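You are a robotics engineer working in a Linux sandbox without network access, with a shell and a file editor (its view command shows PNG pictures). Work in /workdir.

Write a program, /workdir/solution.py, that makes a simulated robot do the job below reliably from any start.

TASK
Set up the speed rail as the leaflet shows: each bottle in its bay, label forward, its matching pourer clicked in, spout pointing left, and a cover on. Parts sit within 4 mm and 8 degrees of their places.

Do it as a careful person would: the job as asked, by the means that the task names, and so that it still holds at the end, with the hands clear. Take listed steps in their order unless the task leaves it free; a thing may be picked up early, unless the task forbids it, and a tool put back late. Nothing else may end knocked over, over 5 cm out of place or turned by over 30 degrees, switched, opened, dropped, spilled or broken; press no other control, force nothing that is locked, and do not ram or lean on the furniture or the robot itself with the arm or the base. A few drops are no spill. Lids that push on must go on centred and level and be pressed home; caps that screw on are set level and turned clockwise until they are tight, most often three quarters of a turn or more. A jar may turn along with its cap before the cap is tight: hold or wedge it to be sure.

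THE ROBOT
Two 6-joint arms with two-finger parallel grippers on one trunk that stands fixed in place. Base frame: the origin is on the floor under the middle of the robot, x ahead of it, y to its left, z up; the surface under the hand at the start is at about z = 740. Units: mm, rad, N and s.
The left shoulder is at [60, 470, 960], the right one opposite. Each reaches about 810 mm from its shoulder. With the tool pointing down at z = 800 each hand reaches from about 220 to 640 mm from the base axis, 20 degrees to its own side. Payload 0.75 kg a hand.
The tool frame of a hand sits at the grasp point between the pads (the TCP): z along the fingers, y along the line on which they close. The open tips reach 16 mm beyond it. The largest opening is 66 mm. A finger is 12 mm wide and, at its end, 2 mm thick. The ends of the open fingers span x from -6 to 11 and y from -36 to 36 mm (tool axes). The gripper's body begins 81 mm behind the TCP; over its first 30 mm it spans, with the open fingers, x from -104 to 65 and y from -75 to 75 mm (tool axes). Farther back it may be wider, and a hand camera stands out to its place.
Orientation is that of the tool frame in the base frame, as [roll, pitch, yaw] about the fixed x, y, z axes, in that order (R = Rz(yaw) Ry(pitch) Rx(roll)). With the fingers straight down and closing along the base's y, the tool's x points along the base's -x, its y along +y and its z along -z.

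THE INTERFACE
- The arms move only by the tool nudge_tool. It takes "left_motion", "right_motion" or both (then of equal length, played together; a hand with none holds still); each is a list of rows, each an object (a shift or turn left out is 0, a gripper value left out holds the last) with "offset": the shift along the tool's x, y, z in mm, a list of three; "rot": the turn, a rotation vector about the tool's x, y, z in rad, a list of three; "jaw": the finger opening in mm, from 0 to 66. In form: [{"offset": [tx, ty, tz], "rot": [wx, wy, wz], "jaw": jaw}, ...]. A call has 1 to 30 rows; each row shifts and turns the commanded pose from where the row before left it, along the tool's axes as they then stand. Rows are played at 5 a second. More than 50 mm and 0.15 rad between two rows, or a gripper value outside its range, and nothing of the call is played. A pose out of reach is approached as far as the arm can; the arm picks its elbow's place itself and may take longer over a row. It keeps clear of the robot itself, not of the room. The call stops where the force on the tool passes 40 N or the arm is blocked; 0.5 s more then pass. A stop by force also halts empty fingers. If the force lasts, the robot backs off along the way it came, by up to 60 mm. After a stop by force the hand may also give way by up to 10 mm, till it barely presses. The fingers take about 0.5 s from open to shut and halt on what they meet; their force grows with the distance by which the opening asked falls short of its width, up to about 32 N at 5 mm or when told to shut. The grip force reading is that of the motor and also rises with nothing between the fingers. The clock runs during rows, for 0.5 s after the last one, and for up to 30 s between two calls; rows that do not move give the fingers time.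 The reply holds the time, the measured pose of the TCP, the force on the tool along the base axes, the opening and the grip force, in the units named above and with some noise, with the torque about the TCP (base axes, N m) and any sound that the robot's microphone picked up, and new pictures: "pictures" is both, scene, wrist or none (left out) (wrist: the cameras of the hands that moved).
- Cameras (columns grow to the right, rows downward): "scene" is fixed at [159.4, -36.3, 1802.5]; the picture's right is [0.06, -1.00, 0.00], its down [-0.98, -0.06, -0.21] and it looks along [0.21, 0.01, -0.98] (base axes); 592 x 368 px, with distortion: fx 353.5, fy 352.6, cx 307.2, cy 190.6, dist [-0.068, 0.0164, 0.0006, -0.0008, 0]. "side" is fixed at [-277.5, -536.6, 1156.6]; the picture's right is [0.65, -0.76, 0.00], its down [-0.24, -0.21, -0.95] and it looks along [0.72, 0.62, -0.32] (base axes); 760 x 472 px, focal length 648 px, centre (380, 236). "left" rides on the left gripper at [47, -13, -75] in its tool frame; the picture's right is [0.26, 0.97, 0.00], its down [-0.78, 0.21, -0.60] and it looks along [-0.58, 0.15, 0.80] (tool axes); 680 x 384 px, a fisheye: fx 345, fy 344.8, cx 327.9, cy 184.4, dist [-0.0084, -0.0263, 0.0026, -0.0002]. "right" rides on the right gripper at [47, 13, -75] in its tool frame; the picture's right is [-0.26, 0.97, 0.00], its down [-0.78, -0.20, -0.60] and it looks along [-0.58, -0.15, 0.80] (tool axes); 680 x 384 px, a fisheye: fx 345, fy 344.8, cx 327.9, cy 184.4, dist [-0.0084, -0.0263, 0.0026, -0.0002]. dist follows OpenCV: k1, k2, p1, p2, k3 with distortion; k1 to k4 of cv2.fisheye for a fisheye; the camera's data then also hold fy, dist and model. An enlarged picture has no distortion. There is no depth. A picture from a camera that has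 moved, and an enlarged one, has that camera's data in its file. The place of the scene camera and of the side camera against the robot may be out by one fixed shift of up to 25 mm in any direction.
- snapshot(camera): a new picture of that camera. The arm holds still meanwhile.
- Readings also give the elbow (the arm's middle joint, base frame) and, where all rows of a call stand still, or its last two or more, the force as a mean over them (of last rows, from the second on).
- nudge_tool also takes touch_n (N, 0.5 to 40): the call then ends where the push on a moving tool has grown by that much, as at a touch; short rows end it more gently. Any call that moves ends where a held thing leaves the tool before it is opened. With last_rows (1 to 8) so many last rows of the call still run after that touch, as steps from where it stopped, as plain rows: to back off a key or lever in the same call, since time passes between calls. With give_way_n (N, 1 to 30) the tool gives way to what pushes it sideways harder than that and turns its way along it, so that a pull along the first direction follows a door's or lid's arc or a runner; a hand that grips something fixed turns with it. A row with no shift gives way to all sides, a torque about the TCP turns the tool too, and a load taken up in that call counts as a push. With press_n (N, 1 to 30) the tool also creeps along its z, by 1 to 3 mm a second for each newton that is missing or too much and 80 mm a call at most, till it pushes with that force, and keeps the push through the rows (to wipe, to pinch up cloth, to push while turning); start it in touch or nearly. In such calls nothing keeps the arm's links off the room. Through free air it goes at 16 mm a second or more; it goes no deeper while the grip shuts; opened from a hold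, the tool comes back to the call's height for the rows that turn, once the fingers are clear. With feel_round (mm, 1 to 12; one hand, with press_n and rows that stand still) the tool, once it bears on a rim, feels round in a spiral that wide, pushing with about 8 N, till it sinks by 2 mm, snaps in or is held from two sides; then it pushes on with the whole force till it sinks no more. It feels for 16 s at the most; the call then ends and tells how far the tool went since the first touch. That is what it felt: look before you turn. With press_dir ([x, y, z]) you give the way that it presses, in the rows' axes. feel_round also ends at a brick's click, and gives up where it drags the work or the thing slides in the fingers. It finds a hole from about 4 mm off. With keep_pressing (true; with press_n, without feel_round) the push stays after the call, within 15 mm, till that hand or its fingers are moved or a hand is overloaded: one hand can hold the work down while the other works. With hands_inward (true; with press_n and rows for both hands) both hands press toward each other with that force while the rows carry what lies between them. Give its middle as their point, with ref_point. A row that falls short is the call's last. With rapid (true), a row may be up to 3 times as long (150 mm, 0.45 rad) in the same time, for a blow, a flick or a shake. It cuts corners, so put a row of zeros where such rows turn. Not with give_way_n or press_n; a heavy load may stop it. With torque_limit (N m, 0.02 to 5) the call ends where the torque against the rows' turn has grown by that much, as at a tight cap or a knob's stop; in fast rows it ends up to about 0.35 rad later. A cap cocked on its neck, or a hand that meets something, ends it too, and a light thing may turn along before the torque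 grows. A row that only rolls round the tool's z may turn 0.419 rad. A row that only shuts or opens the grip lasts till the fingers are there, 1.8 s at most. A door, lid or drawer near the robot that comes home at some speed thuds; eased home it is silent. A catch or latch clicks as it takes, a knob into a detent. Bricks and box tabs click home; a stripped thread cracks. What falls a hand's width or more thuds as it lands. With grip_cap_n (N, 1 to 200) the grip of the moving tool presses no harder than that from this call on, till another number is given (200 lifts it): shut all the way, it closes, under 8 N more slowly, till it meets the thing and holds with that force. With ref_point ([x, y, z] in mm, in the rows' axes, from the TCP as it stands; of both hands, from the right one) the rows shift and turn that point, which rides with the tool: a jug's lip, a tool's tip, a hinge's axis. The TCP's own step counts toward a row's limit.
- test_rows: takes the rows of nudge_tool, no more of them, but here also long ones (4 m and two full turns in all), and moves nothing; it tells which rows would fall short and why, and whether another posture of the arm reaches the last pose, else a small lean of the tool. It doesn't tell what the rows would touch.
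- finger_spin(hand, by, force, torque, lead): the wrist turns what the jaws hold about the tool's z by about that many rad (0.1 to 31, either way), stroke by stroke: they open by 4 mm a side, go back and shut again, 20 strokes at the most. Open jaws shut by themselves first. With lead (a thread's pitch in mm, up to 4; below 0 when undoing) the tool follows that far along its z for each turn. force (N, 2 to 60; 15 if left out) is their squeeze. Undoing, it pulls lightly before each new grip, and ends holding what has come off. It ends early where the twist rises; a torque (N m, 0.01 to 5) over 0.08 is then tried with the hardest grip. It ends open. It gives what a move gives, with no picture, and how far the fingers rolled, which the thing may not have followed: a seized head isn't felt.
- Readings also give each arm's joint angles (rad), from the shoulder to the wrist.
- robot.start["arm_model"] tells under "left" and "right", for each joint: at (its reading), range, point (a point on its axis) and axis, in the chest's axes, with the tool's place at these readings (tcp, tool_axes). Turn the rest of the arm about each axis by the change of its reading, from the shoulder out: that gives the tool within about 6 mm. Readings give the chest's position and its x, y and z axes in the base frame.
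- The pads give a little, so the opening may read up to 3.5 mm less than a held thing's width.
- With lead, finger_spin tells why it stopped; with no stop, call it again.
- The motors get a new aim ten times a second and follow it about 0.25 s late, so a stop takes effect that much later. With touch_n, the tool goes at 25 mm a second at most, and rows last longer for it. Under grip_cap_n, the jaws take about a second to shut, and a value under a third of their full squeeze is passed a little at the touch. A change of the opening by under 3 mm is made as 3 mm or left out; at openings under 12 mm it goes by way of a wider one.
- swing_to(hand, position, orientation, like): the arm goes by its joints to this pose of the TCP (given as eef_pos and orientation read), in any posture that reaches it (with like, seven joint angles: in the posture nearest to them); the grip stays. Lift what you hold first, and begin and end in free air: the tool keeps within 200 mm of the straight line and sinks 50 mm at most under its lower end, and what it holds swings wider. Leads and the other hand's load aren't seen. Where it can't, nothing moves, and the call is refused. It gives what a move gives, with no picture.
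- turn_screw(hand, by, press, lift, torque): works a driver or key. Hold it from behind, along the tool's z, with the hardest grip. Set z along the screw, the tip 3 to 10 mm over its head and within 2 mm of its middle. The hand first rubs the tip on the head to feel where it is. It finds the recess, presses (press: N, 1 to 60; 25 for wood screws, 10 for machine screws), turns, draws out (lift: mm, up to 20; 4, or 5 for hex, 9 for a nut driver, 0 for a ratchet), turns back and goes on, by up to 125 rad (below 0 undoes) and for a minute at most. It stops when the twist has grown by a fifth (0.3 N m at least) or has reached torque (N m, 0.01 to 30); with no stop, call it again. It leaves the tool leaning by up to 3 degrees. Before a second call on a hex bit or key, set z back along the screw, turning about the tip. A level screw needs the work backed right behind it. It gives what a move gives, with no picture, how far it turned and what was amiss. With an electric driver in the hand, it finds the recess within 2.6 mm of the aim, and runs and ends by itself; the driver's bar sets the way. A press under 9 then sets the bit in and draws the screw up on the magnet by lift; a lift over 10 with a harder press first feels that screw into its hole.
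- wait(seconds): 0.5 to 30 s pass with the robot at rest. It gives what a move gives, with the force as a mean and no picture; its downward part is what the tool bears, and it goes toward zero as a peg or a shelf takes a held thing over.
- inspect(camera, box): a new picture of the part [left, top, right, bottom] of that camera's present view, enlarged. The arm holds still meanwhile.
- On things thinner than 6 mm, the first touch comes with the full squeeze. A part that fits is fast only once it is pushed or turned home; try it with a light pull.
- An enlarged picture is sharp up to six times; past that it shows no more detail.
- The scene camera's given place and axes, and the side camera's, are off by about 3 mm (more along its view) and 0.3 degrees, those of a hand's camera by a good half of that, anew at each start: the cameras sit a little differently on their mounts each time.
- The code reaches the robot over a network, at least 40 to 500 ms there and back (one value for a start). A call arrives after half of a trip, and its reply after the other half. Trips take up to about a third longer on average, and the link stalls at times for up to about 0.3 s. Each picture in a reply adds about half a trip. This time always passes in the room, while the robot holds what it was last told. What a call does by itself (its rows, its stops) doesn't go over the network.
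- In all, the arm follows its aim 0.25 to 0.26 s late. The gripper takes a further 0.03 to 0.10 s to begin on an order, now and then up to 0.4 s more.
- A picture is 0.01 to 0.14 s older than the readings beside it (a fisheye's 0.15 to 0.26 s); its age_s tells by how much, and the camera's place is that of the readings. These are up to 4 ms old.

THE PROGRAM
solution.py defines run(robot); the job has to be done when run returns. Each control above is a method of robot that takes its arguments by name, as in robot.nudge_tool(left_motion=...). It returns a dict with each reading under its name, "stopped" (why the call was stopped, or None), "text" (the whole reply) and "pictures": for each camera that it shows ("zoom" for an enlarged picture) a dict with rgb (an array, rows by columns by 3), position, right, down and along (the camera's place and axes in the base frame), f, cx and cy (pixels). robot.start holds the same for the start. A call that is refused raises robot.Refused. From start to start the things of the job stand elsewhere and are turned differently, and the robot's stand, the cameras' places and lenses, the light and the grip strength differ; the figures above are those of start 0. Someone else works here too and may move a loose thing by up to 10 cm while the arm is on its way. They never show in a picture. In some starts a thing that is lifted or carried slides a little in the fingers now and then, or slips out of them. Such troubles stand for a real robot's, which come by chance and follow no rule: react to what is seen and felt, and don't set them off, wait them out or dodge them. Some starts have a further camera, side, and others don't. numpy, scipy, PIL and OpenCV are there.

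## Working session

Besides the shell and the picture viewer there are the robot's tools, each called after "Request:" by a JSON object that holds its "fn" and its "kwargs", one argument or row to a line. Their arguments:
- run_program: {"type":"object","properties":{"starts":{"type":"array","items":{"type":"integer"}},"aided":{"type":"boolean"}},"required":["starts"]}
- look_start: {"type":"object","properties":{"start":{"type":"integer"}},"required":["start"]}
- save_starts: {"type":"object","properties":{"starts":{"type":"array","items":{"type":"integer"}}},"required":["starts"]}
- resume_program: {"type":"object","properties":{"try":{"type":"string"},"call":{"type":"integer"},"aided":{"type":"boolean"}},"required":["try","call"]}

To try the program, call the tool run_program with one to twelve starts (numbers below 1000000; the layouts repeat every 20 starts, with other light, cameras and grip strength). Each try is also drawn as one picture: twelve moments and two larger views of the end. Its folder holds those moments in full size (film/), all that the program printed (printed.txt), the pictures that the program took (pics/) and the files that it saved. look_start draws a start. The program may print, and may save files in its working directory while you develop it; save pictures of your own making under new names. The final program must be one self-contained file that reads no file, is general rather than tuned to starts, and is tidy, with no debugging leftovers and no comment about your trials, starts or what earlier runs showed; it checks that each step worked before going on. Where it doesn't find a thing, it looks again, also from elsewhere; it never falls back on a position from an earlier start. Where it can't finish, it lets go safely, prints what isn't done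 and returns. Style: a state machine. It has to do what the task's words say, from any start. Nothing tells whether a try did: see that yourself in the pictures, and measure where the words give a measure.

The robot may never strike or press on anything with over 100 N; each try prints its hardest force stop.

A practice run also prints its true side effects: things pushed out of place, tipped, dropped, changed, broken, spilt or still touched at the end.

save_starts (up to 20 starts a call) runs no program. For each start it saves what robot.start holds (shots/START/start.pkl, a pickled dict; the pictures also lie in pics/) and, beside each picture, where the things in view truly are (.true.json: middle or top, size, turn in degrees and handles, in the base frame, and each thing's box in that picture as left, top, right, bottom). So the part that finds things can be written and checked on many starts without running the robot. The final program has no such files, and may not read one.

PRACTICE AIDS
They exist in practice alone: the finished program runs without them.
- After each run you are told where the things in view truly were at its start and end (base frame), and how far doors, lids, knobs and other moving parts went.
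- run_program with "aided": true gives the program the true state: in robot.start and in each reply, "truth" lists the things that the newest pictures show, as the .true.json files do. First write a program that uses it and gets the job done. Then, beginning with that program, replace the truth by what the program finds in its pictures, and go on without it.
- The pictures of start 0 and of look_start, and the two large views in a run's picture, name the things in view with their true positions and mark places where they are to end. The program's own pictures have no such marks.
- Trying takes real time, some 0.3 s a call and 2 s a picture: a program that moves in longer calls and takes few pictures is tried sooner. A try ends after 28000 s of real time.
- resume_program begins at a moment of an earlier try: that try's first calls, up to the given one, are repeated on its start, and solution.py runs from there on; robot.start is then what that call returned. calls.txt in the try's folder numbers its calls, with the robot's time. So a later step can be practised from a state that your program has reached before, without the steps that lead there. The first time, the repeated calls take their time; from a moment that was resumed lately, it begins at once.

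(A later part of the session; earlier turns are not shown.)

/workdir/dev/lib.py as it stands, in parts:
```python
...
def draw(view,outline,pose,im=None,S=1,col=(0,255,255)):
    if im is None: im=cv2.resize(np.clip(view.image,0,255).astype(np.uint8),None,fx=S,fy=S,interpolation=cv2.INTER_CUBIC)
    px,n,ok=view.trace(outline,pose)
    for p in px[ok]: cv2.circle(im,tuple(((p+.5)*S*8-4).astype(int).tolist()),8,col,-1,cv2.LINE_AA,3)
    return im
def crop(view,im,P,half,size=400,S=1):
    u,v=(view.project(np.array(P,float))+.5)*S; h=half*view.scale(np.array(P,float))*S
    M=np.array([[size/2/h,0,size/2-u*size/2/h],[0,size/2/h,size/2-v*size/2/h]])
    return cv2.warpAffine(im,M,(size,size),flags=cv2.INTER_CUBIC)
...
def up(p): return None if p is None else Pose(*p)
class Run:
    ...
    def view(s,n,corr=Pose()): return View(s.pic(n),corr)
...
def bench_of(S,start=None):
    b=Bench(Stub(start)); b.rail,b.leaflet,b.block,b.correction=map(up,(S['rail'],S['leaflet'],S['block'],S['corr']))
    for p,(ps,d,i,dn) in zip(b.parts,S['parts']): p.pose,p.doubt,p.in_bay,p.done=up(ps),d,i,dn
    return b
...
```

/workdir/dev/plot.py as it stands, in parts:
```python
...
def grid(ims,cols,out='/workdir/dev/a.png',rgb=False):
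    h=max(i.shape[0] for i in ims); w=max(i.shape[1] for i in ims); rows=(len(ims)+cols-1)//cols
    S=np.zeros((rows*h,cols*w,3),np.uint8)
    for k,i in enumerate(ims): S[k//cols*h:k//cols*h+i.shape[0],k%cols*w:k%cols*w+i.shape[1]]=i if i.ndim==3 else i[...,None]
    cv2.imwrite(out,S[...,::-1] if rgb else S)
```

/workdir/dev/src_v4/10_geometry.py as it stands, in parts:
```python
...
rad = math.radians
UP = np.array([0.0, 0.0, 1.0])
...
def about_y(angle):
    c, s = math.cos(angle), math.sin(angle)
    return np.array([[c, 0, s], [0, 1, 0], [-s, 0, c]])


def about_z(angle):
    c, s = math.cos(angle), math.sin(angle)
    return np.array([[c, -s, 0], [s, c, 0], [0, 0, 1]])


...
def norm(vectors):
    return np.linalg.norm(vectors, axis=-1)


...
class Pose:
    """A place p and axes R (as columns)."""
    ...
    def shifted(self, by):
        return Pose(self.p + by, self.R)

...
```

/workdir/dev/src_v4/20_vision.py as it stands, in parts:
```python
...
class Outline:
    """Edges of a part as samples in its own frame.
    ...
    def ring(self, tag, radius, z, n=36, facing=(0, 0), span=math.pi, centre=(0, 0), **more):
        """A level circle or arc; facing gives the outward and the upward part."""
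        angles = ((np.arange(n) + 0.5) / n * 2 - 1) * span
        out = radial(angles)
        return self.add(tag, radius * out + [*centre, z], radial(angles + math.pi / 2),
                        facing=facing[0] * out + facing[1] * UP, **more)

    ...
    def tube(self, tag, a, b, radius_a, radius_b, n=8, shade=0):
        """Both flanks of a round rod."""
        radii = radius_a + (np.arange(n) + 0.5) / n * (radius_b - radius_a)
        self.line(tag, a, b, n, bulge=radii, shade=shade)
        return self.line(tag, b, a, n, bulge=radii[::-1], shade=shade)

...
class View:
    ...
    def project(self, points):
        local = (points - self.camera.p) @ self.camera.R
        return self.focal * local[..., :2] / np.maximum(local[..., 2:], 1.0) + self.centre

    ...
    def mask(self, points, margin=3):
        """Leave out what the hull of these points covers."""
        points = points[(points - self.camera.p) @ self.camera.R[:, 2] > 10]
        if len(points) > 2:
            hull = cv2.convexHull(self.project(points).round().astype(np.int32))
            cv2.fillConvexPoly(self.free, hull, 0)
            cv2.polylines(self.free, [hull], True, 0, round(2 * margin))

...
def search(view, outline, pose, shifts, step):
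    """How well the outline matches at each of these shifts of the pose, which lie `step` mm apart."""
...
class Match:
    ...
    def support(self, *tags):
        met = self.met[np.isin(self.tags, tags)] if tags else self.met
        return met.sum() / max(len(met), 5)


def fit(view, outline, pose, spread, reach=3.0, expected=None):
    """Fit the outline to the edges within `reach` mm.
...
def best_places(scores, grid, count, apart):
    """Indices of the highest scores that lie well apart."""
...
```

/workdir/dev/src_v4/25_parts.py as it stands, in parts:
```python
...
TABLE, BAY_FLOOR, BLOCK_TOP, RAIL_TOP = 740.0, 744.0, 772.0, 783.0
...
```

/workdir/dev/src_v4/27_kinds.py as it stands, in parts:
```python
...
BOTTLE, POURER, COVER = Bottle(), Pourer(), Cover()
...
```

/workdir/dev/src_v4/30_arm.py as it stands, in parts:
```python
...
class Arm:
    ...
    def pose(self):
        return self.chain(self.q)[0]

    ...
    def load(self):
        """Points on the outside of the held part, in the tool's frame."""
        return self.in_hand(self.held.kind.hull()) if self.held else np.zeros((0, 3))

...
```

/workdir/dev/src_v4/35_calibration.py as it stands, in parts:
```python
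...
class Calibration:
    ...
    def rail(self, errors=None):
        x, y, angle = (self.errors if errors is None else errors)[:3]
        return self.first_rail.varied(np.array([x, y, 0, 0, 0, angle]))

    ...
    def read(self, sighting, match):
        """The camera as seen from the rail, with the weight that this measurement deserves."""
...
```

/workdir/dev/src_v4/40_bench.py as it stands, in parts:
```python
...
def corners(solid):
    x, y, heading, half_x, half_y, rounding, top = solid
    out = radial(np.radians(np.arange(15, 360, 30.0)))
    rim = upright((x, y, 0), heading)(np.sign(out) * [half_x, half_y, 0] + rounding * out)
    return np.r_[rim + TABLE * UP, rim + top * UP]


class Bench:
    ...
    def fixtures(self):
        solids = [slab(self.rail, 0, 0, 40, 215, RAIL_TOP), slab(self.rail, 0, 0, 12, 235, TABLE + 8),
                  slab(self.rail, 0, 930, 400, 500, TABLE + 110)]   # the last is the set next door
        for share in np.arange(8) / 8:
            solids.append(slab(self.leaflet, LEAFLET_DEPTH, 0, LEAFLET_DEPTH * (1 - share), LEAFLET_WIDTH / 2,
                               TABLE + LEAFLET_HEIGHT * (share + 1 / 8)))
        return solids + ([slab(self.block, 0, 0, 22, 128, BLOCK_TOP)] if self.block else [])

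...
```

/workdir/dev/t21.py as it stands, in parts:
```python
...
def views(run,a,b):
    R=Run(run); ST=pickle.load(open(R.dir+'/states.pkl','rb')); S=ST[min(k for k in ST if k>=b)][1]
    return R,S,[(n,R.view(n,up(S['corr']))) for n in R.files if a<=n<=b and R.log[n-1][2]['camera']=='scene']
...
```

Request:
{"fn": "run_program", "kwargs": {
  "starts": [4,5,6,9],
  "aided": true
}}

```text
start 4: the program ran to its end; ended at 1252 s after 824 calls; force stops 0; side effects: rail cover gin on the floor; rail pourer syrup on the floor; picture: runs/029_start4/film.png
truly, at the start (base frame, mm): gin batch bottle middle [610.0, -226.0, 820.0], turned -145.0 degrees; dust cover middle [436.0, 47.0, 771.0], turned 86.0 degrees; rum batch bottle middle [461.0, 434.0, 820.0], turned 100.0 degrees; dust cover middle [397.0, -52.0, 771.0], turned -167.0 degrees; lime batch bottle middle [445.0, -242.0, 820.0], turned 157.0 degrees; dust cover middle [309.0, 5.0, 771.0], turned 89.0 degrees; syrup batch bottle middle [622.0, 440.0, 820.0], turned 167.0 degrees; dust cover middle [490.0, -171.0, 771.0], turned 99.0 degrees; berry batch bottle middle [365.0, 423.0, 820.0], turned 14.0 degrees; dust cover middle [400.0, -116.0, 771.0], turned 117.0 degrees; blue pourer middle [351.0, 197.0, 789.0], turned -55.0 degrees; red pourer middle [360.0, 93.0, 789.0], turned -135.0 degrees; green pourer middle [341.0, 300.0, 789.0], turned -10.0 degrees; yellow pourer middle [346.0, 249.0, 789.0], turned -85.0 degrees; purple pourer middle [356.0, 145.0, 789.0], turned -105.0 degrees; pourer block middle [351.0, 197.0, 756.0], turned -85.0 degrees
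truly, at the end (base frame, mm): gin batch bottle middle [559.0, 260.0, 824.0], turned -90.0 degrees; dust cover middle [364.0, 171.0, 17.0], turned 97.0 degrees; rum batch bottle middle [560.0, 174.0, 824.0], turned -90.0 degrees; dust cover middle [432.0, 105.0, 757.0], turned -74.0 degrees; lime batch bottle middle [560.0, 91.0, 824.0], turned -90.0 degrees; dust cover middle [308.0, 7.0, 771.0], turned 90.0 degrees; syrup batch bottle middle [560.0, 5.0, 824.0], turned -90.0 degrees; dust cover middle [406.0, -52.0, 757.0], turned -65.0 degrees; berry batch bottle middle [561.0, -80.0, 824.0], turned -90.0 degrees; dust cover middle [545.0, -167.0, 757.0], turned -139.0 degrees; blue pourer middle [455.0, 230.0, 762.0], turned -59.0 degrees; red pourer middle [427.0, 192.0, 752.0], turned 0.0 degrees; green pourer middle [496.0, 92.0, 751.0], turned -159.0 degrees; yellow pourer middle [-124.0, 615.0, 12.0], turned 42.0 degrees; purple pourer middle [334.0, -42.0, 751.0], turned 25.0 degrees; ice strainer middle [350.0, 700.0, 765.0], turned 90.0 degrees
check: the rum bottle does not sit right yet

start 5: the program ran to its end; ended at 956 s after 604 calls; force stops 0; side effects: none; picture: runs/029_start5/film.png
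truly, at the start (base frame, mm): gin batch bottle middle [596.0, -290.0, 820.0], turned 33.0 degrees; dust cover middle [266.0, 21.0, 771.0], turned 95.0 degrees; rum batch bottle middle [475.0, 316.0, 820.0], turned 130.0 degrees; dust cover middle [278.0, -60.0, 771.0], turned -104.0 degrees; lime batch bottle middle [481.0, -308.0, 820.0], turned 155.0 degrees; dust cover middle [395.0, -251.0, 771.0], turned 89.0 degrees; syrup batch bottle middle [635.0, 265.0, 820.0], turned -121.0 degrees; dust cover middle [306.0, -173.0, 771.0], turned 62.0 degrees; berry batch bottle middle [276.0, 344.0, 820.0], turned 103.0 degrees; dust cover middle [400.0, -347.0, 771.0], turned 18.0 degrees; blue pourer middle [392.0, 9.0, 789.0], turned -66.0 degrees; red pourer middle [382.0, -94.0, 789.0], turned -146.0 degrees; green pourer middle [403.0, 113.0, 789.0], turned -21.0 degrees; yellow pourer middle [398.0, 61.0, 789.0], turned -96.0 degrees; purple pourer middle [387.0, -42.0, 789.0], turned -116.0 degrees; pourer block middle [392.0, 9.0, 756.0], turned -96.0 degrees
truly, at the end (base frame, mm): gin batch bottle middle [511.0, 159.0, 824.0], turned -90.0 degrees; dust cover middle [266.0, 21.0, 771.0], turned 95.0 degrees; rum batch bottle middle [510.0, 75.0, 824.0], turned -90.0 degrees; dust cover middle [278.0, -60.0, 771.0], turned -104.0 degrees; lime batch bottle middle [509.0, -9.0, 824.0], turned -90.0 degrees; dust cover middle [395.0, -251.0, 771.0], turned 89.0 degrees; syrup batch bottle middle [510.0, -94.0, 824.0], turned -91.0 degrees; dust cover middle [306.0, -173.0, 771.0], turned 62.0 degrees; berry batch bottle middle [511.0, -180.0, 824.0], turned -91.0 degrees; dust cover middle [400.0, -347.0, 771.0], turned 18.0 degrees; blue pourer middle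 [392.0, 7.0, 789.0], turned -40.0 degrees; red pourer middle [461.0, 42.0, 775.0], turned 134.0 degrees; green pourer middle [447.0, 90.0, 752.0], turned -134.0 degrees; yellow pourer middle [328.0, -11.0, 752.0], turned 93.0 degrees; purple pourer middle [445.0, -35.0, 751.0], turned 8.0 degrees; ice strainer middle [300.0, 600.0, 765.0], turned 90.0 degrees
CRASH

start 6: the program ran to its end; ended at 770 s after 572 calls; force stops 0; side effects: none; picture: runs/029_start6/film.png
truly, at the start (base frame, mm): gin batch bottle middle [614.0, -290.0, 820.0], turned 135.0 degrees; dust cover middle [376.0, -135.0, 771.0], turned 86.0 degrees; rum batch bottle middle [374.0, 339.0, 820.0], turned 89.0 degrees; dust cover middle [231.0, -40.0, 771.0], turned -179.0 degrees; lime batch bottle middle [482.0, -279.0, 820.0], turned -36.0 degrees; dust cover middle [367.0, -56.0, 771.0], turned -147.0 degrees; syrup batch bottle middle [576.0, 372.0, 820.0], turned 2.0 degrees; dust cover middle [308.0, -161.0, 771.0], turned 75.0 degrees; berry batch bottle middle [293.0, 397.0, 820.0], turned -67.0 degrees; dust cover middle [349.0, -293.0, 771.0], turned -147.0 degrees; blue pourer middle [315.0, 160.0, 789.0], turned -66.0 degrees; red pourer middle [305.0, 57.0, 789.0], turned -146.0 degrees; green pourer middle [325.0, 264.0, 789.0], turned -21.0 degrees; yellow pourer middle [320.0, 212.0, 789.0], turned -96.0 degrees; purple pourer middle [310.0, 109.0, 789.0], turned -116.0 degrees; pourer block middle [315.0, 160.0, 756.0], turned -96.0 degrees
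truly, at the end (base frame, mm): gin batch bottle middle [461.0, 210.0, 824.0], turned -90.0 degrees; dust cover middle [376.0, -135.0, 771.0], turned 86.0 degrees; rum batch bottle middle [459.0, 125.0, 824.0], turned -87.0 degrees; dust cover middle [276.0, -123.0, 756.0], turned 159.0 degrees; lime batch bottle middle [461.0, 43.0, 824.0], turned -90.0 degrees; dust cover middle [367.0, -56.0, 771.0], turned -147.0 degrees; syrup batch bottle middle [460.0, -43.0, 824.0], turned -90.0 degrees; dust cover middle [309.0, -162.0, 771.0], turned 75.0 degrees; berry batch bottle middle [462.0, -127.0, 824.0], turned -90.0 degrees; dust cover middle [349.0, -293.0, 771.0], turned -147.0 degrees; blue pourer middle [380.0, 187.0, 762.0], turned 164.0 degrees; red pourer middle [308.0, -124.0, 762.0], turned -16.0 degrees; green pourer middle [244.0, 11.0, 752.0], turned -59.0 degrees; yellow pourer middle [247.0, 214.0, 781.0], turned -103.0 degrees; purple pourer middle [309.0, 109.0, 789.0], turned -128.0 degrees; ice strainer middle [250.0, 650.0, 765.0], turned 90.0 degrees
truly, parts that move: light switch rocker turns from -7 (shut) to 7 (open) degrees: 7 at the start, 7 to 7 on the way, 7 at the end
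pick: stopped in row 5 (right hand): the held thing left the tool; the commanded pose is now the measured one
CRASH

start 9: the program ran to its end; ended at 812 s after 575 calls; force stops 0; side effects: none; picture: runs/029_start9/film.png
truly, at the start (base frame, mm): gin batch bottle middle [608.0, -285.0, 820.0], turned -75.0 degrees; dust cover middle [323.0, -64.0, 771.0], turned 88.0 degrees; rum batch bottle middle [411.0, 319.0, 820.0], turned -154.0 degrees; dust cover middle [388.0, -77.0, 771.0], turned 16.0 degrees; lime batch bottle middle [483.0, -247.0, 820.0], turned -2.0 degrees; dust cover middle [266.0, -62.0, 771.0], turned 57.0 degrees; syrup batch bottle middle [704.0, 420.0, 820.0], turned -99.0 degrees; dust cover middle [317.0, -222.0, 771.0], turned 69.0 degrees; berry batch bottle middle [316.0, 394.0, 820.0], turned 128.0 degrees; dust cover middle [391.0, -261.0, 771.0], turned 118.0 degrees; blue pourer middle [322.0, 130.0, 789.0], turned -37.0 degrees; red pourer middle [362.0, 34.0, 789.0], turned -117.0 degrees; green pourer middle [282.0, 226.0, 789.0], turned 8.0 degrees; yellow pourer middle [302.0, 178.0, 789.0], turned -67.0 degrees; purple pourer middle [342.0, 82.0, 789.0], turned -87.0 degrees; pourer block middle [322.0, 130.0, 756.0], turned -67.0 degrees
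truly, at the end (base frame, mm): gin batch bottle middle [510.0, 210.0, 824.0], turned -90.0 degrees; dust cover middle [323.0, -68.0, 771.0], turned 85.0 degrees; rum batch bottle middle [511.0, 125.0, 824.0], turned -90.0 degrees; dust cover middle [388.0, -77.0, 771.0], turned 16.0 degrees; lime batch bottle middle [509.0, 42.0, 824.0], turned -89.0 degrees; dust cover middle [266.0, -62.0, 771.0], turned 57.0 degrees; syrup batch bottle middle [509.0, -45.0, 824.0], turned -89.0 degrees; dust cover middle [317.0, -222.0, 771.0], turned 69.0 degrees; berry batch bottle middle [509.0, -130.0, 824.0], turned -90.0 degrees; dust cover middle [391.0, -261.0, 771.0], turned 118.0 degrees; blue pourer middle [321.0, 130.0, 789.0], turned -36.0 degrees; red pourer middle [363.0, 35.0, 789.0], turned -131.0 degrees; green pourer middle [344.0, -39.0, 751.0], turned 80.0 degrees; yellow pourer middle [303.0, 180.0, 789.0], turned -79.0 degrees; purple pourer middle [260.0, -200.0, 751.0], turned 117.0 degrees; ice strainer middle [300.0, 650.0, 765.0], turned 90.0 degrees
pick: stopped in row 5 (right hand): the held thing left the tool; the commanded pose is now the measured one
CRASH
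```

```bash
cd /workdir; for s in 5 6 9; do grep -A22 CRASH runs/029_start$s/out.txt | tail -7 | cut -c1-160; done; for s in 4 5 6 9; do grep LANDED runs/029_start$s/out.txt | tail -1 | cut -c1-600; done
```

```text
  File "solution.py", line 1126, in assign
    if parts[0].kind is not COVER:
       ~~~~~^^^
IndexError: list index out of range

[604] 3.63 times; it has an f, cx and cy of its own
[604] END wall 818.66
  File "solution.py", line 1126, in assign
    if parts[0].kind is not COVER:
       ~~~~~^^^
IndexError: list index out of range

[572] 3.67 times; it has an f, cx and cy of its own
[572] END wall 684.75
  File "solution.py", line 1126, in assign
    if parts[0].kind is not COVER:
       ~~~~~^^^
IndexError: list index out of range

[575] 2.62 times; it has an f, cx and cy of its own
[575] END wall 697.87
[824] LANDED [('dust cover', [364.0, 171.0, 17.0], 97.0, 90), ('dust cover', [432.0, 105.0, 757.0], -74.0, 90), ('dust cover', [406.0, -52.0, 757.0], -65.0, 90), ('dust cover', [545.0, -167.0, 757.0], -139.0, 90), ('blue pourer', [455.0, 230.0, 762.0], -59.0, 67), ('red pourer', [427.0, 192.0, 752.0], 0.0, 109), ('green pourer', [496.0, 92.0, 751.0], -159.0, 110), ('yellow pourer', [-124.0, 615.0, 12.0], 42.0, 108), ('purple pourer', [334.0, -42.0, 751.0], 25.0, 110)]
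    self.survey(); note('LANDED',[(t['name'],t['centre'],t['yaw'],t['tilt']) for t in latest() if t['tilt']>3])
    self.survey(); note('LANDED',[(t['name'],t['centre'],t['yaw'],t['tilt']) for t in latest() if t['tilt']>3])
    self.survey(); note('LANDED',[(t['name'],t['centre'],t['yaw'],t['tilt']) for t in latest() if t['tilt']>3])
```

```bash
cd /workdir; cat > dev/t23.py <<'EOF'
exec(open('/workdir/dev/lib.py').read())
def surveys(run):
    R=Run(run); ST=pickle.load(open(R.dir+'/states.pkl','rb'))
    ns=[n for n in R.files if R.log[n-1][2]['camera']=='scene' and n>70]; groups=[]
    for n in ns:
        if groups and n==groups[-1][-1]+1: groups[-1].append(n)
        else: groups.append([n])
    out=[]
    for g in groups:
        boxes=[R.log[n-1][2]['box'] for n in g]; w=np.array([b[2]-b[0] for b in boxes])
        big=[n for n,x in zip(g,w) if 185<x<260]
        if len(big)<9: continue
        S=ST[min([k for k in ST if k>=g[-1]] or [max(ST)])][1]
        T={}
        for n in g:
            for t in R.log[n-1][3]['truth']: T[(t['name'],round(t['centre'][0]/20),round(t['centre'][1]/20))]=t
        out.append((big,S,list(T.values())))
    return R,out
if __name__=='__main__':
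    ims=[]
    for run in sys.argv[1:]:
        R,out=surveys(run); big,S,T=out[-1]; print(run,len(out),big)
        V=[R.view(n,up(S['corr'])) for n in big]
        for t in T:
            if t['tilt']>3 and t['centre'][2]>700:
                print('  ',t['name'],t['centre'],t['yaw'],t['tilt'])
                if 'pourer' in t['name']:
                    P=np.array(t['centre'],float); v=min(V,key=lambda v:np.abs(v.project(P)/v.size-.5).max())
                    ims.append(crop(v,np.clip(v.image,0,255).astype(np.uint8),P,60,280)[...,::-1])
    if ims: grid(ims,6)
EOF
python dev/t23.py 028_start0 028_start1 029_start4 029_start5 029_start6 029_start9
```

```text
Traceback (most recent call last):
  File "/workdir/dev/t23.py", line 22, in <module>
    R,out=surveys(run); big,S,T=out[-1]; print(run,len(out),big)
                                ~~~^^^^
IndexError: list index out of range
```

View /workdir/dev/a.png

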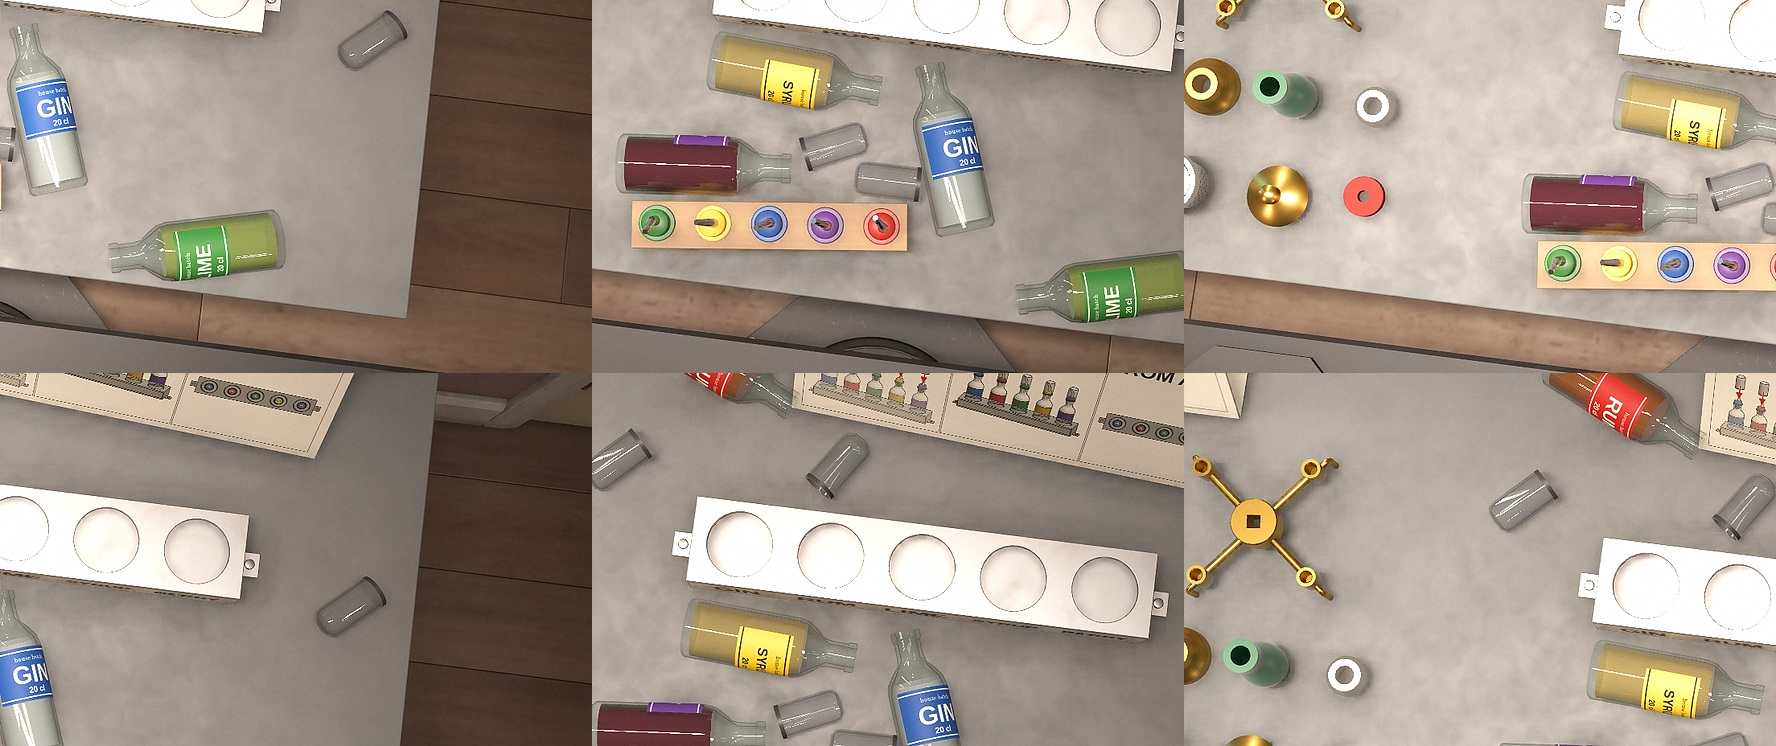

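```bash
cd /workdir; python - <<'EOF'
exec(open('/workdir/dev/lib.py').read())
R=Run('029_start5'); print([(n,R.log[n-1][2]['box']) for n in R.files if R.log[n-1][2]['camera']=='scene'][-24:])
EOF
```

```text
[(532, [179, 42, 333, 138]), (552, [213, 150, 375, 250]), (553, [274, 188, 372, 248]), (554, [218, 154, 316, 214]), (555, [277, 199, 461, 313]), (556, [193, 159, 371, 269]), (557, [116, 123, 286, 229]), (558, [304, 150, 478, 258]), (559, [223, 114, 391, 218]), (560, [149, 81, 311, 181]), (561, [328, 106, 494, 208]), (562, [251, 72, 411, 172]), (563, [179, 42, 333, 138]), (580, [214, 151, 376, 251]), (581, [277, 199, 461, 313]), (582, [193, 159, 371, 269]), (583, [116, 123, 286, 229]), (584, [304, 150, 478, 258]), (585, [223, 114, 391, 218]), (586, [149, 81, 311, 181]), (587, [328, 106, 494, 208]), (588, [251, 72, 411, 172]), (589, [179, 42, 333, 138]), (604, [213, 149, 375, 249])]
```

```bash
cd /workdir; sed -i 's/big=\[n for n,x in zip(g,w) if 185<x<260\]/big=[n for n,x in zip(g,w) if 140<x<220]; k=[i for i in range(len(big)-8) if big[i+8]-big[i]==8]; big=big[k[-1]:k[-1]+9] if k else []/' dev/t23.py; python dev/t23.py 028_start0 028_start1 029_start4 029_start5 029_start6 029_start9
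```

```text
028_start0 11 [360, 361, 362, 363, 364, 365, 366, 367, 368]
   gin batch bottle [638.0, -248.0, 766.0] 74.0 91
   dust cover [368.0, 193.0, 757.0] 175.0 90
   lime batch bottle [542.0, -126.0, 766.0] -12.0 90
   dust cover [265.0, -186.0, 757.0] -150.0 90
   syrup batch bottle [527.0, 145.0, 766.0] 0.0 91
   dust cover [555.0, 55.0, 771.0] 163.0 146
   berry batch bottle [292.0, 111.0, 766.0] 12.0 91
   dust cover [405.0, -233.0, 757.0] -74.0 90Traceback (most recent call last):
  File "/workdir/dev/t23.py", line 22, in <module>
    R,out=surveys(run); big,S,T=out[-1]; print(run,len(out),big)
                                ~~~^^^^
IndexError: list index out of range
```

View /workdir/dev/a.png

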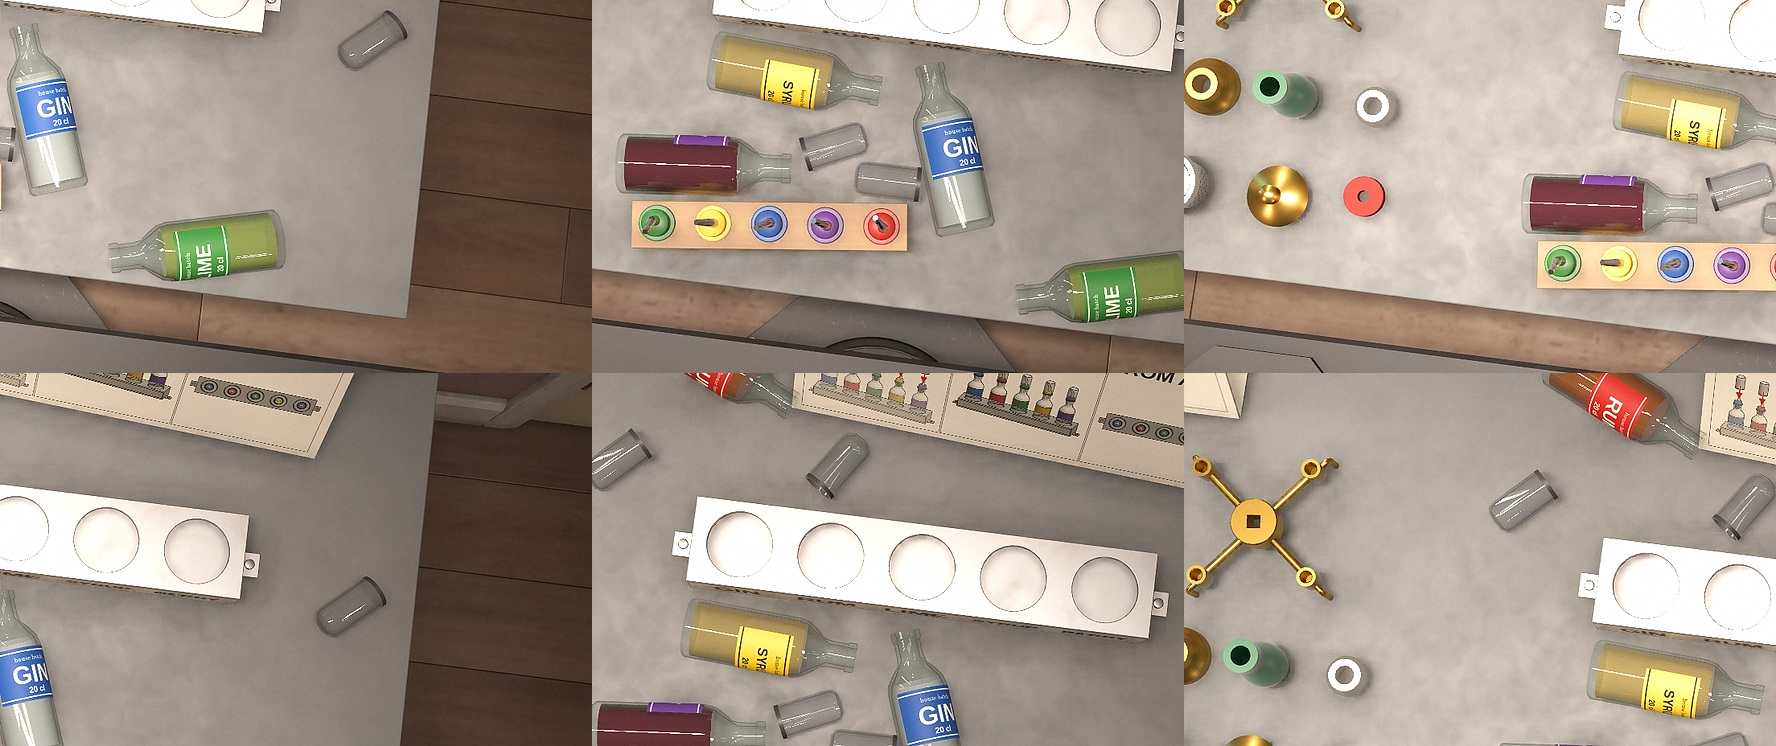

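```bash
cd /workdir; python - <<'EOF'
s=open('dev/t23.py').read()
i=s.index("        big=[n"); j=s.index("\n",i)
open('dev/t23.py','w').write(s[:i]+"        big=g[-9:]"+s[j:])
EOF
python dev/t23.py 028_start1 029_start4 029_start5 029_start6 029_start9
```

```text
028_start1 21 [479, 480, 481, 482, 483, 484, 485, 486, 487]
   gin batch bottle [581.0, -441.0, 766.0] 176.0 91
   rum batch bottle [386.0, 17.0, 778.0] 119.0 82
   lime batch bottle [413.0, -215.0, 766.0] 37.0 90
   syrup batch bottle [706.0, 346.0, 766.0] -129.0 92
   dust cover [378.0, -53.0, 757.0] -177.0 90
   berry batch bottle [378.0, 277.0, 767.0] 113.0 91
029_start4 21 [816, 817, 818, 819, 820, 821, 822, 823, 824]
   dust cover [432.0, 105.0, 757.0] -74.0 90
   dust cover [406.0, -52.0, 757.0] -65.0 90
   dust cover [545.0, -167.0, 757.0] -139.0 90
   blue pourer [455.0, 230.0, 762.0] -59.0 67
   red pourer [427.0, 192.0, 752.0] 0.0 109
   green pourer [496.0, 92.0, 751.0] -159.0 110
   purple pourer [334.0, -42.0, 751.0] 25.0 110
029_start5 13 [581, 582, 583, 584, 585, 586, 587, 588, 589]
   green pourer [449.0, 87.0, 752.0] -134.0 109
   yellow pourer [328.0, -11.0, 752.0] 93.0 108
   purple pourer [445.0, -35.0, 751.0] 8.0 110
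029_start6 13 [549, 550, 551, 552, 553, 554, 555, 556, 557]
   blue pourer [380.0, 187.0, 762.0] 164.0 67
   red pourer [295.0, -114.0, 762.0] 19.0 67
029_start9 13 [553, 554, 555, 556, 557, 558, 559, 560, 561]
   purple pourer [260.0, -200.0, 751.0] 117.0 110
```

View /workdir/dev/a.png

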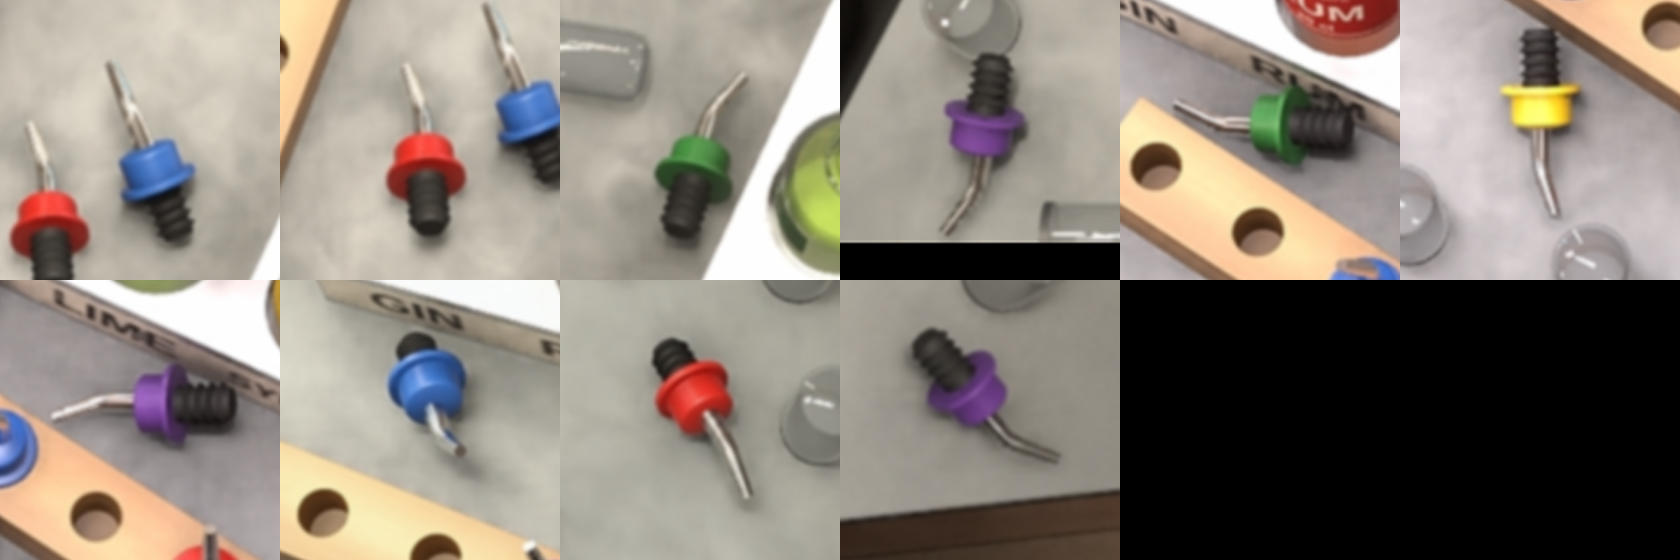

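```bash
cd /workdir; cat > dev/t24.py <<'EOF'
exec(open('/workdir/dev/t23.py').read().split("if __name__")[0])
import time
def tipped(p,heading,tilt): return Pose(p,about_z(heading)@about_y(tilt))
def side_outline(*pieces):
    o=Outline()
    for radius,bottom,top in pieces:
        o.tube("side",(0,0,bottom),(0,0,top),radius,radius,2+int((top-bottom)**.5))
        for z in (bottom,top): o.ring("end",radius,z,8+int(radius/2),facing=(1,0))
    return o
SIDE={BOTTLE:side_outline((28.1,0,110),(25.5,6,111.5),(13,138,160)).tube('side',(0,0,114),(0,0,134),27,14,4),
      COVER:side_outline((16.4,3.9,58)).ring('band',16.6,0,24,facing=(1,0),shade=1).ring('band',16.6,3.9,24,facing=(1,0),shade=-1),
      POURER:side_outline((8.7,-25,0),(17,0,3),(12.8,3,16)).tube('side',(0,0,18),(0,0,34),4.4,4,4)}
o=SIDE[COVER]; SIDE[COVER]=Outline().tube('side',(0,0,5),(0,0,54),16.4,16.4,9).ring('band',16.6,0,20,facing=(1,0),shade=1).ring('band',16.6,3.9,20,facing=(1,0),shade=-1).ring('top',11,62,12,facing=(1,0))
RESTS={BOTTLE:[(80,26,90)],COVER:[(31,16.6,90)],POURER:[(0,17,109),(0,15.5,67)]}
STEP={BOTTLE:5,COVER:4,POURER:3.5}
def fallen(b,kind,views,count):
    st=STEP[kind]
    grid=b.rail(np.array([(x,y,TABLE-RAIL_TOP) for x in np.arange(-290,260,st) for y in np.arange(-440,kind.leftmost,st)]))
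    owners=np.argmin([np.abs(view.project(grid)/view.size-.5).max(1) for view in views],0)
    poses=[tipped(h*UP,a,rad(t))@Pose(-m*UP) for m,h,t in RESTS[kind] for a in np.radians(range(0,360,10 if kind is BOTTLE else 15))]
    scores=np.zeros((len(poses),len(grid)))
    for k in np.unique(owners):
        for j,p in enumerate(poses): scores[j,owners==k]=search(views[k],SIDE[kind],p.shifted(grid[owners==k].mean(0)),grid[owners==k]-grid[owners==k].mean(0),st)
    out=[]
    for k in best_places(scores.max(0),grid,count,2*kind.bulk[0][0]):
        v=views[owners[k]]
        m=max((fit(v,SIDE[kind],poses[j].shifted(grid[k]),[10,10,1,.03,.03,.2],1.5*st) for j in scores[:,k].argsort()[::-1][:6]),key=lambda m:m.met.sum())
        out.append((scores[:,k].max(),v,m))
    return out
MID={BOTTLE:80,COVER:31,POURER:16.7}
if __name__=='__main__':
  ims=[]
  for arg in sys.argv[1:]:
    run,names,*ix=arg.split(':'); R,out=surveys(run); big,S,T=out[int(ix[0]) if ix else -1]; b=bench_of(S)
    for kind in (BOTTLE,POURER,COVER):
        if kind.name[0] not in names: continue
        V=[R.view(n,up(S['corr'])) for n in big]
        for v in V:
            for s in b.fixtures()[:2]+b.fixtures()[3:]: v.mask(corners(s))
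        L=[t for t in T if kind.name in t['name'] and 'block' not in t['name'] and t['tilt']>30 and t['centre'][2]>700]
        t0=time.time(); F=fallen(b,kind,V,len(L)+3); print(run,kind.name,len(L),'lying; time %.0f'%(time.time()-t0))
        for s,v,m in F:
            c=m.pose([0,0,MID[kind]]); d=min([c-t['centre'] for t in L],key=norm,default=np.full(3,99.))
            print('   score %.2f sup %.2f'%(s,m.support()),' '.join(f'{t}{m.support(t):.2f}' for t in dict.fromkeys(m.tags.tolist())),c.round(),d if norm(d)<25 else '-','tilt %.0f'%np.degrees(m.pose.tilt))
            ims.append(crop(v,draw(v,SIDE[kind],m.pose),c,100 if kind is BOTTLE else 50,200)[...,::-1])
  grid(ims,9)
EOF
(python dev/t24.py 028_start0:bc 028_start2:bc 028_start3:b 027_start47:bc > /tmp/a.txt; cp dev/a.png dev/b.png) & python dev/t24.py 029_start4:pc 029_start5:p 029_start6:p 029_start9:p 028_start1:b > /tmp/b.txt; wait; cat /tmp/a.txt /tmp/b.txt
```

```text
028_start0 bottle 4 lying; time 12
   score 0.28 sup 0.43 side0.48 end0.35 [ 644. -244.  765.] [ 5.85  3.53 -0.63] tilt 90
   score 0.21 sup 0.51 side0.54 end0.48 [295. 113. 766.] [2.72 2.06 0.49] tilt 90
   score 0.20 sup 0.24 side0.20 end0.29 [ 217. -370.  767.] - tilt 89
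   score 0.20 sup 0.29 side0.27 end0.32 [ 534. -176.  766.] - tilt 91
   score 0.19 sup 0.27 side0.12 end0.40 [253.  49. 763.] - tilt 92
   score 0.19 sup 0.17 side0.23 end0.07 [205. 279. 767.] - tilt 90
   score 0.18 sup 0.24 side0.31 end0.15 [ 295. -366.  765.] - tilt 91
028_start0 cover 4 lying; time 5
   score 0.38 sup 0.69 side0.72 band0.64 top0.77 [ 268. -184.  756.] [ 2.95  1.53 -1.16] tilt 92
   score 0.37 sup 0.34 side0.58 band0.06 top0.55 [ 575. -370.  757.] - tilt 90
   score 0.36 sup 0.44 side0.50 band0.49 top0.04 [ 210. -327.  757.] - tilt 90
   score 0.35 sup 0.38 side0.50 band0.37 top0.04 [ 296. -361.  756.] - tilt 90
   score 0.35 sup 0.63 side0.70 band0.58 [ 561. -124.  756.] - tilt 90
   score 0.35 sup 0.74 side0.89 band0.75 top0.22 [369. 196. 757.] [1.14 3.38 0.24] tilt 89
   score 0.34 sup 0.43 side0.51 band0.45 top0.02 [ 216. -361.  757.] - tilt 90
028_start2 bottle 5 lying; time 11
   score 0.25 sup 0.40 side0.41 end0.38 [327. 190. 764.] [-2.56 -4.36 -2.36] tilt 92
   score 0.23 sup 0.41 side0.43 end0.38 [377. -33. 768.] [ 2.31 -5.3   2.39] tilt 89
   score 0.20 sup 0.26 side0.37 end0.12 [ 643. -425.  762.] - tilt 93
   score 0.19 sup 0.56 side0.62 end0.48 [687. 196. 767.] [ 3.66 -5.33 -0.63] tilt 89
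   score 0.19 sup 0.30 side0.40 end0.16 [ 281. -448.  769.] - tilt 88
   score 0.19 sup 0.53 side0.63 end0.41 [ 262. -190.  768.] [ 0.16 -3.12  1.85] tilt 89
   score 0.19 sup 0.23 side0.33 end0.11 [ 407. -421.  765.] - tilt 91
   score 0.19 sup 0.21 side0.14 end0.29 [ 253. -367.  769.] - tilt 88
028_start2 cover 5 lying; time 5
   score 0.42 sup 0.74 side0.81 band0.81 top0.33 [ 478. -338.  757.] [ 0.84 -6.01 -0.47] tilt 90
   score 0.39 sup 0.82 side0.96 band0.68 top0.80 [582. 286. 756.] [ 4.14 -3.28 -1.06] tilt 91
   score 0.38 sup 0.42 side0.51 band0.44 top0.05 [ 373. -416.  757.] - tilt 90
   score 0.36 sup 0.46 side0.50 band0.53 top0.06 [ 284. -416.  757.] - tilt 89
   score 0.36 sup 0.34 side0.54 band0.25 top0.01 [ 236. -425.  757.] - tilt 90
   score 0.35 sup 0.73 side0.86 band0.62 top0.70 [339.  19. 755.] [ 1.06 -4.86 -1.82] tilt 92
   score 0.34 sup 0.60 side0.77 band0.59 top0.08 [329. -63. 756.] - tilt 90
   score 0.33 sup 0.32 side0.56 band0.16 top0.14 [ 682. -426.  756.] - tilt 90
028_start3 bottle 4 lying; time 11
   score 0.24 sup 0.40 side0.43 end0.37 [583. 375. 766.] [ 7.18 -8.32  0.23] tilt 90
   score 0.23 sup 0.51 side0.56 end0.44 [321. 371. 764.] [ 5.77 -4.7  -1.53] tilt 91
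   score 0.23 sup 0.62 side0.72 end0.45 [375. 176. 764.] - tilt 91
   score 0.21 sup 0.33 side0.32 end0.33 [ 491. -222.  760.] - tilt 94
   score 0.21 sup 0.31 side0.34 end0.28 [ 420. -235.  761.] [ 3.33 -0.33 -5.04] tilt 94
   score 0.20 sup 0.59 side0.64 end0.55 [434. 197. 768.] - tilt 89
   score 0.19 sup 0.16 side0.19 end0.12 [ 216. -167.  762.] - tilt 93
027_start47 bottle 1 lying; time 10
   score 0.22 sup 0.16 side0.17 end0.14 [ 223. -315.  765.] - tilt 91
   score 0.22 sup 0.18 side0.15 end0.22 [ 559. -316.  765.] - tilt 91
   score 0.22 sup 0.37 side0.35 end0.40 [250. -70. 763.] [ 9.08  2.18 -2.97] tilt 92
   score 0.20 sup 0.23 side0.31 end0.13 [ 327. -315.  764.] - tilt 91
027_start47 cover 1 lying; time 4
   score 0.35 sup 0.36 side0.49 band0.32 top0.07 [ 222. -276.  757.] - tilt 89
   score 0.33 sup 0.37 side0.50 band0.35 top0.03 [ 247. -310.  757.] - tilt 89
   score 0.32 sup 0.38 side0.49 band0.39 top0.03 [ 327. -310.  757.] - tilt 89
   score 0.31 sup 0.76 side0.85 band0.67 top0.86 [293. 309. 755.] [ 4.86  2.13 -1.86] tilt 93Traceback (most recent call last):
  File "/workdir/dev/t24.py", line 41, in <module>
    t0=time.time(); F=fallen(b,kind,V,len(L)+3); print(run,kind.name,len(L),'lying; time %.0f'%(time.time()-t0))
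                      ~~~~~~^^^^^^^^^^^^^^^^^^^
  File "/workdir/dev/t24.py", line 18, in fallen
    grid=b.rail(np.array([(x,y,TABLE-RAIL_TOP) for x in np.arange(-290,260,st) for y in np.arange(-440,kind.leftmost,st)]))
                                                                                                       ^^^^^^^^^^^^^
AttributeError: 'Pourer' object has no attribute 'leftmost'
```

```bash
cd /workdir; cat > dev/t25.py <<'EOF'
exec(open('/workdir/dev/t24.py').read().split("if __name__=='__main__':\n  ims")[0])
R,out=surveys('028_start2'); big,S,T=out[-1]; V=[R.view(n,up(S['corr'])) for n in big]; ims=[]
for kind,P in ((BOTTLE,(327,190,766)),(BOTTLE,(377,-33,766)),(BOTTLE,(262,-190,766)),(COVER,(478,-338,757)),(COVER,(582,286,757)),(COVER,(339,19,757))):
    P=np.array(P,float); v=min(V,key=lambda v:np.abs(v.project(P)/v.size-.5).max()); m_,h,t=RESTS[kind][0]
    m=max((fit(v,SIDE[kind],tipped([*P[:2],TABLE+h],a,rad(t))@Pose(-m_*UP),[10,10,.3,.003,.003,.2],6) for a in np.radians(range(0,360,10))),key=lambda m:m.met.sum())
    print(m.support(),m.pose([0,0,m_]))
    ims.append(crop(v,draw(v,SIDE[kind],m.pose,S=3),P,95 if kind is BOTTLE else 45,480,3)[...,::-1])
grid(ims,3)
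EOF
python dev/t25.py
```

```text
0.3525360685738845 [326.73 189.27 765.99]
0.3955485418747998 [376.91 -33.5  766.12]
0.5299904583138109 [ 262.19 -190.48  766.05]
0.7614349907685249 [ 477.85 -337.91  756.59]
0.8334073606573833 [581.84 285.76 756.58]
0.6926841732582856 [339.07  19.56 756.55]
```

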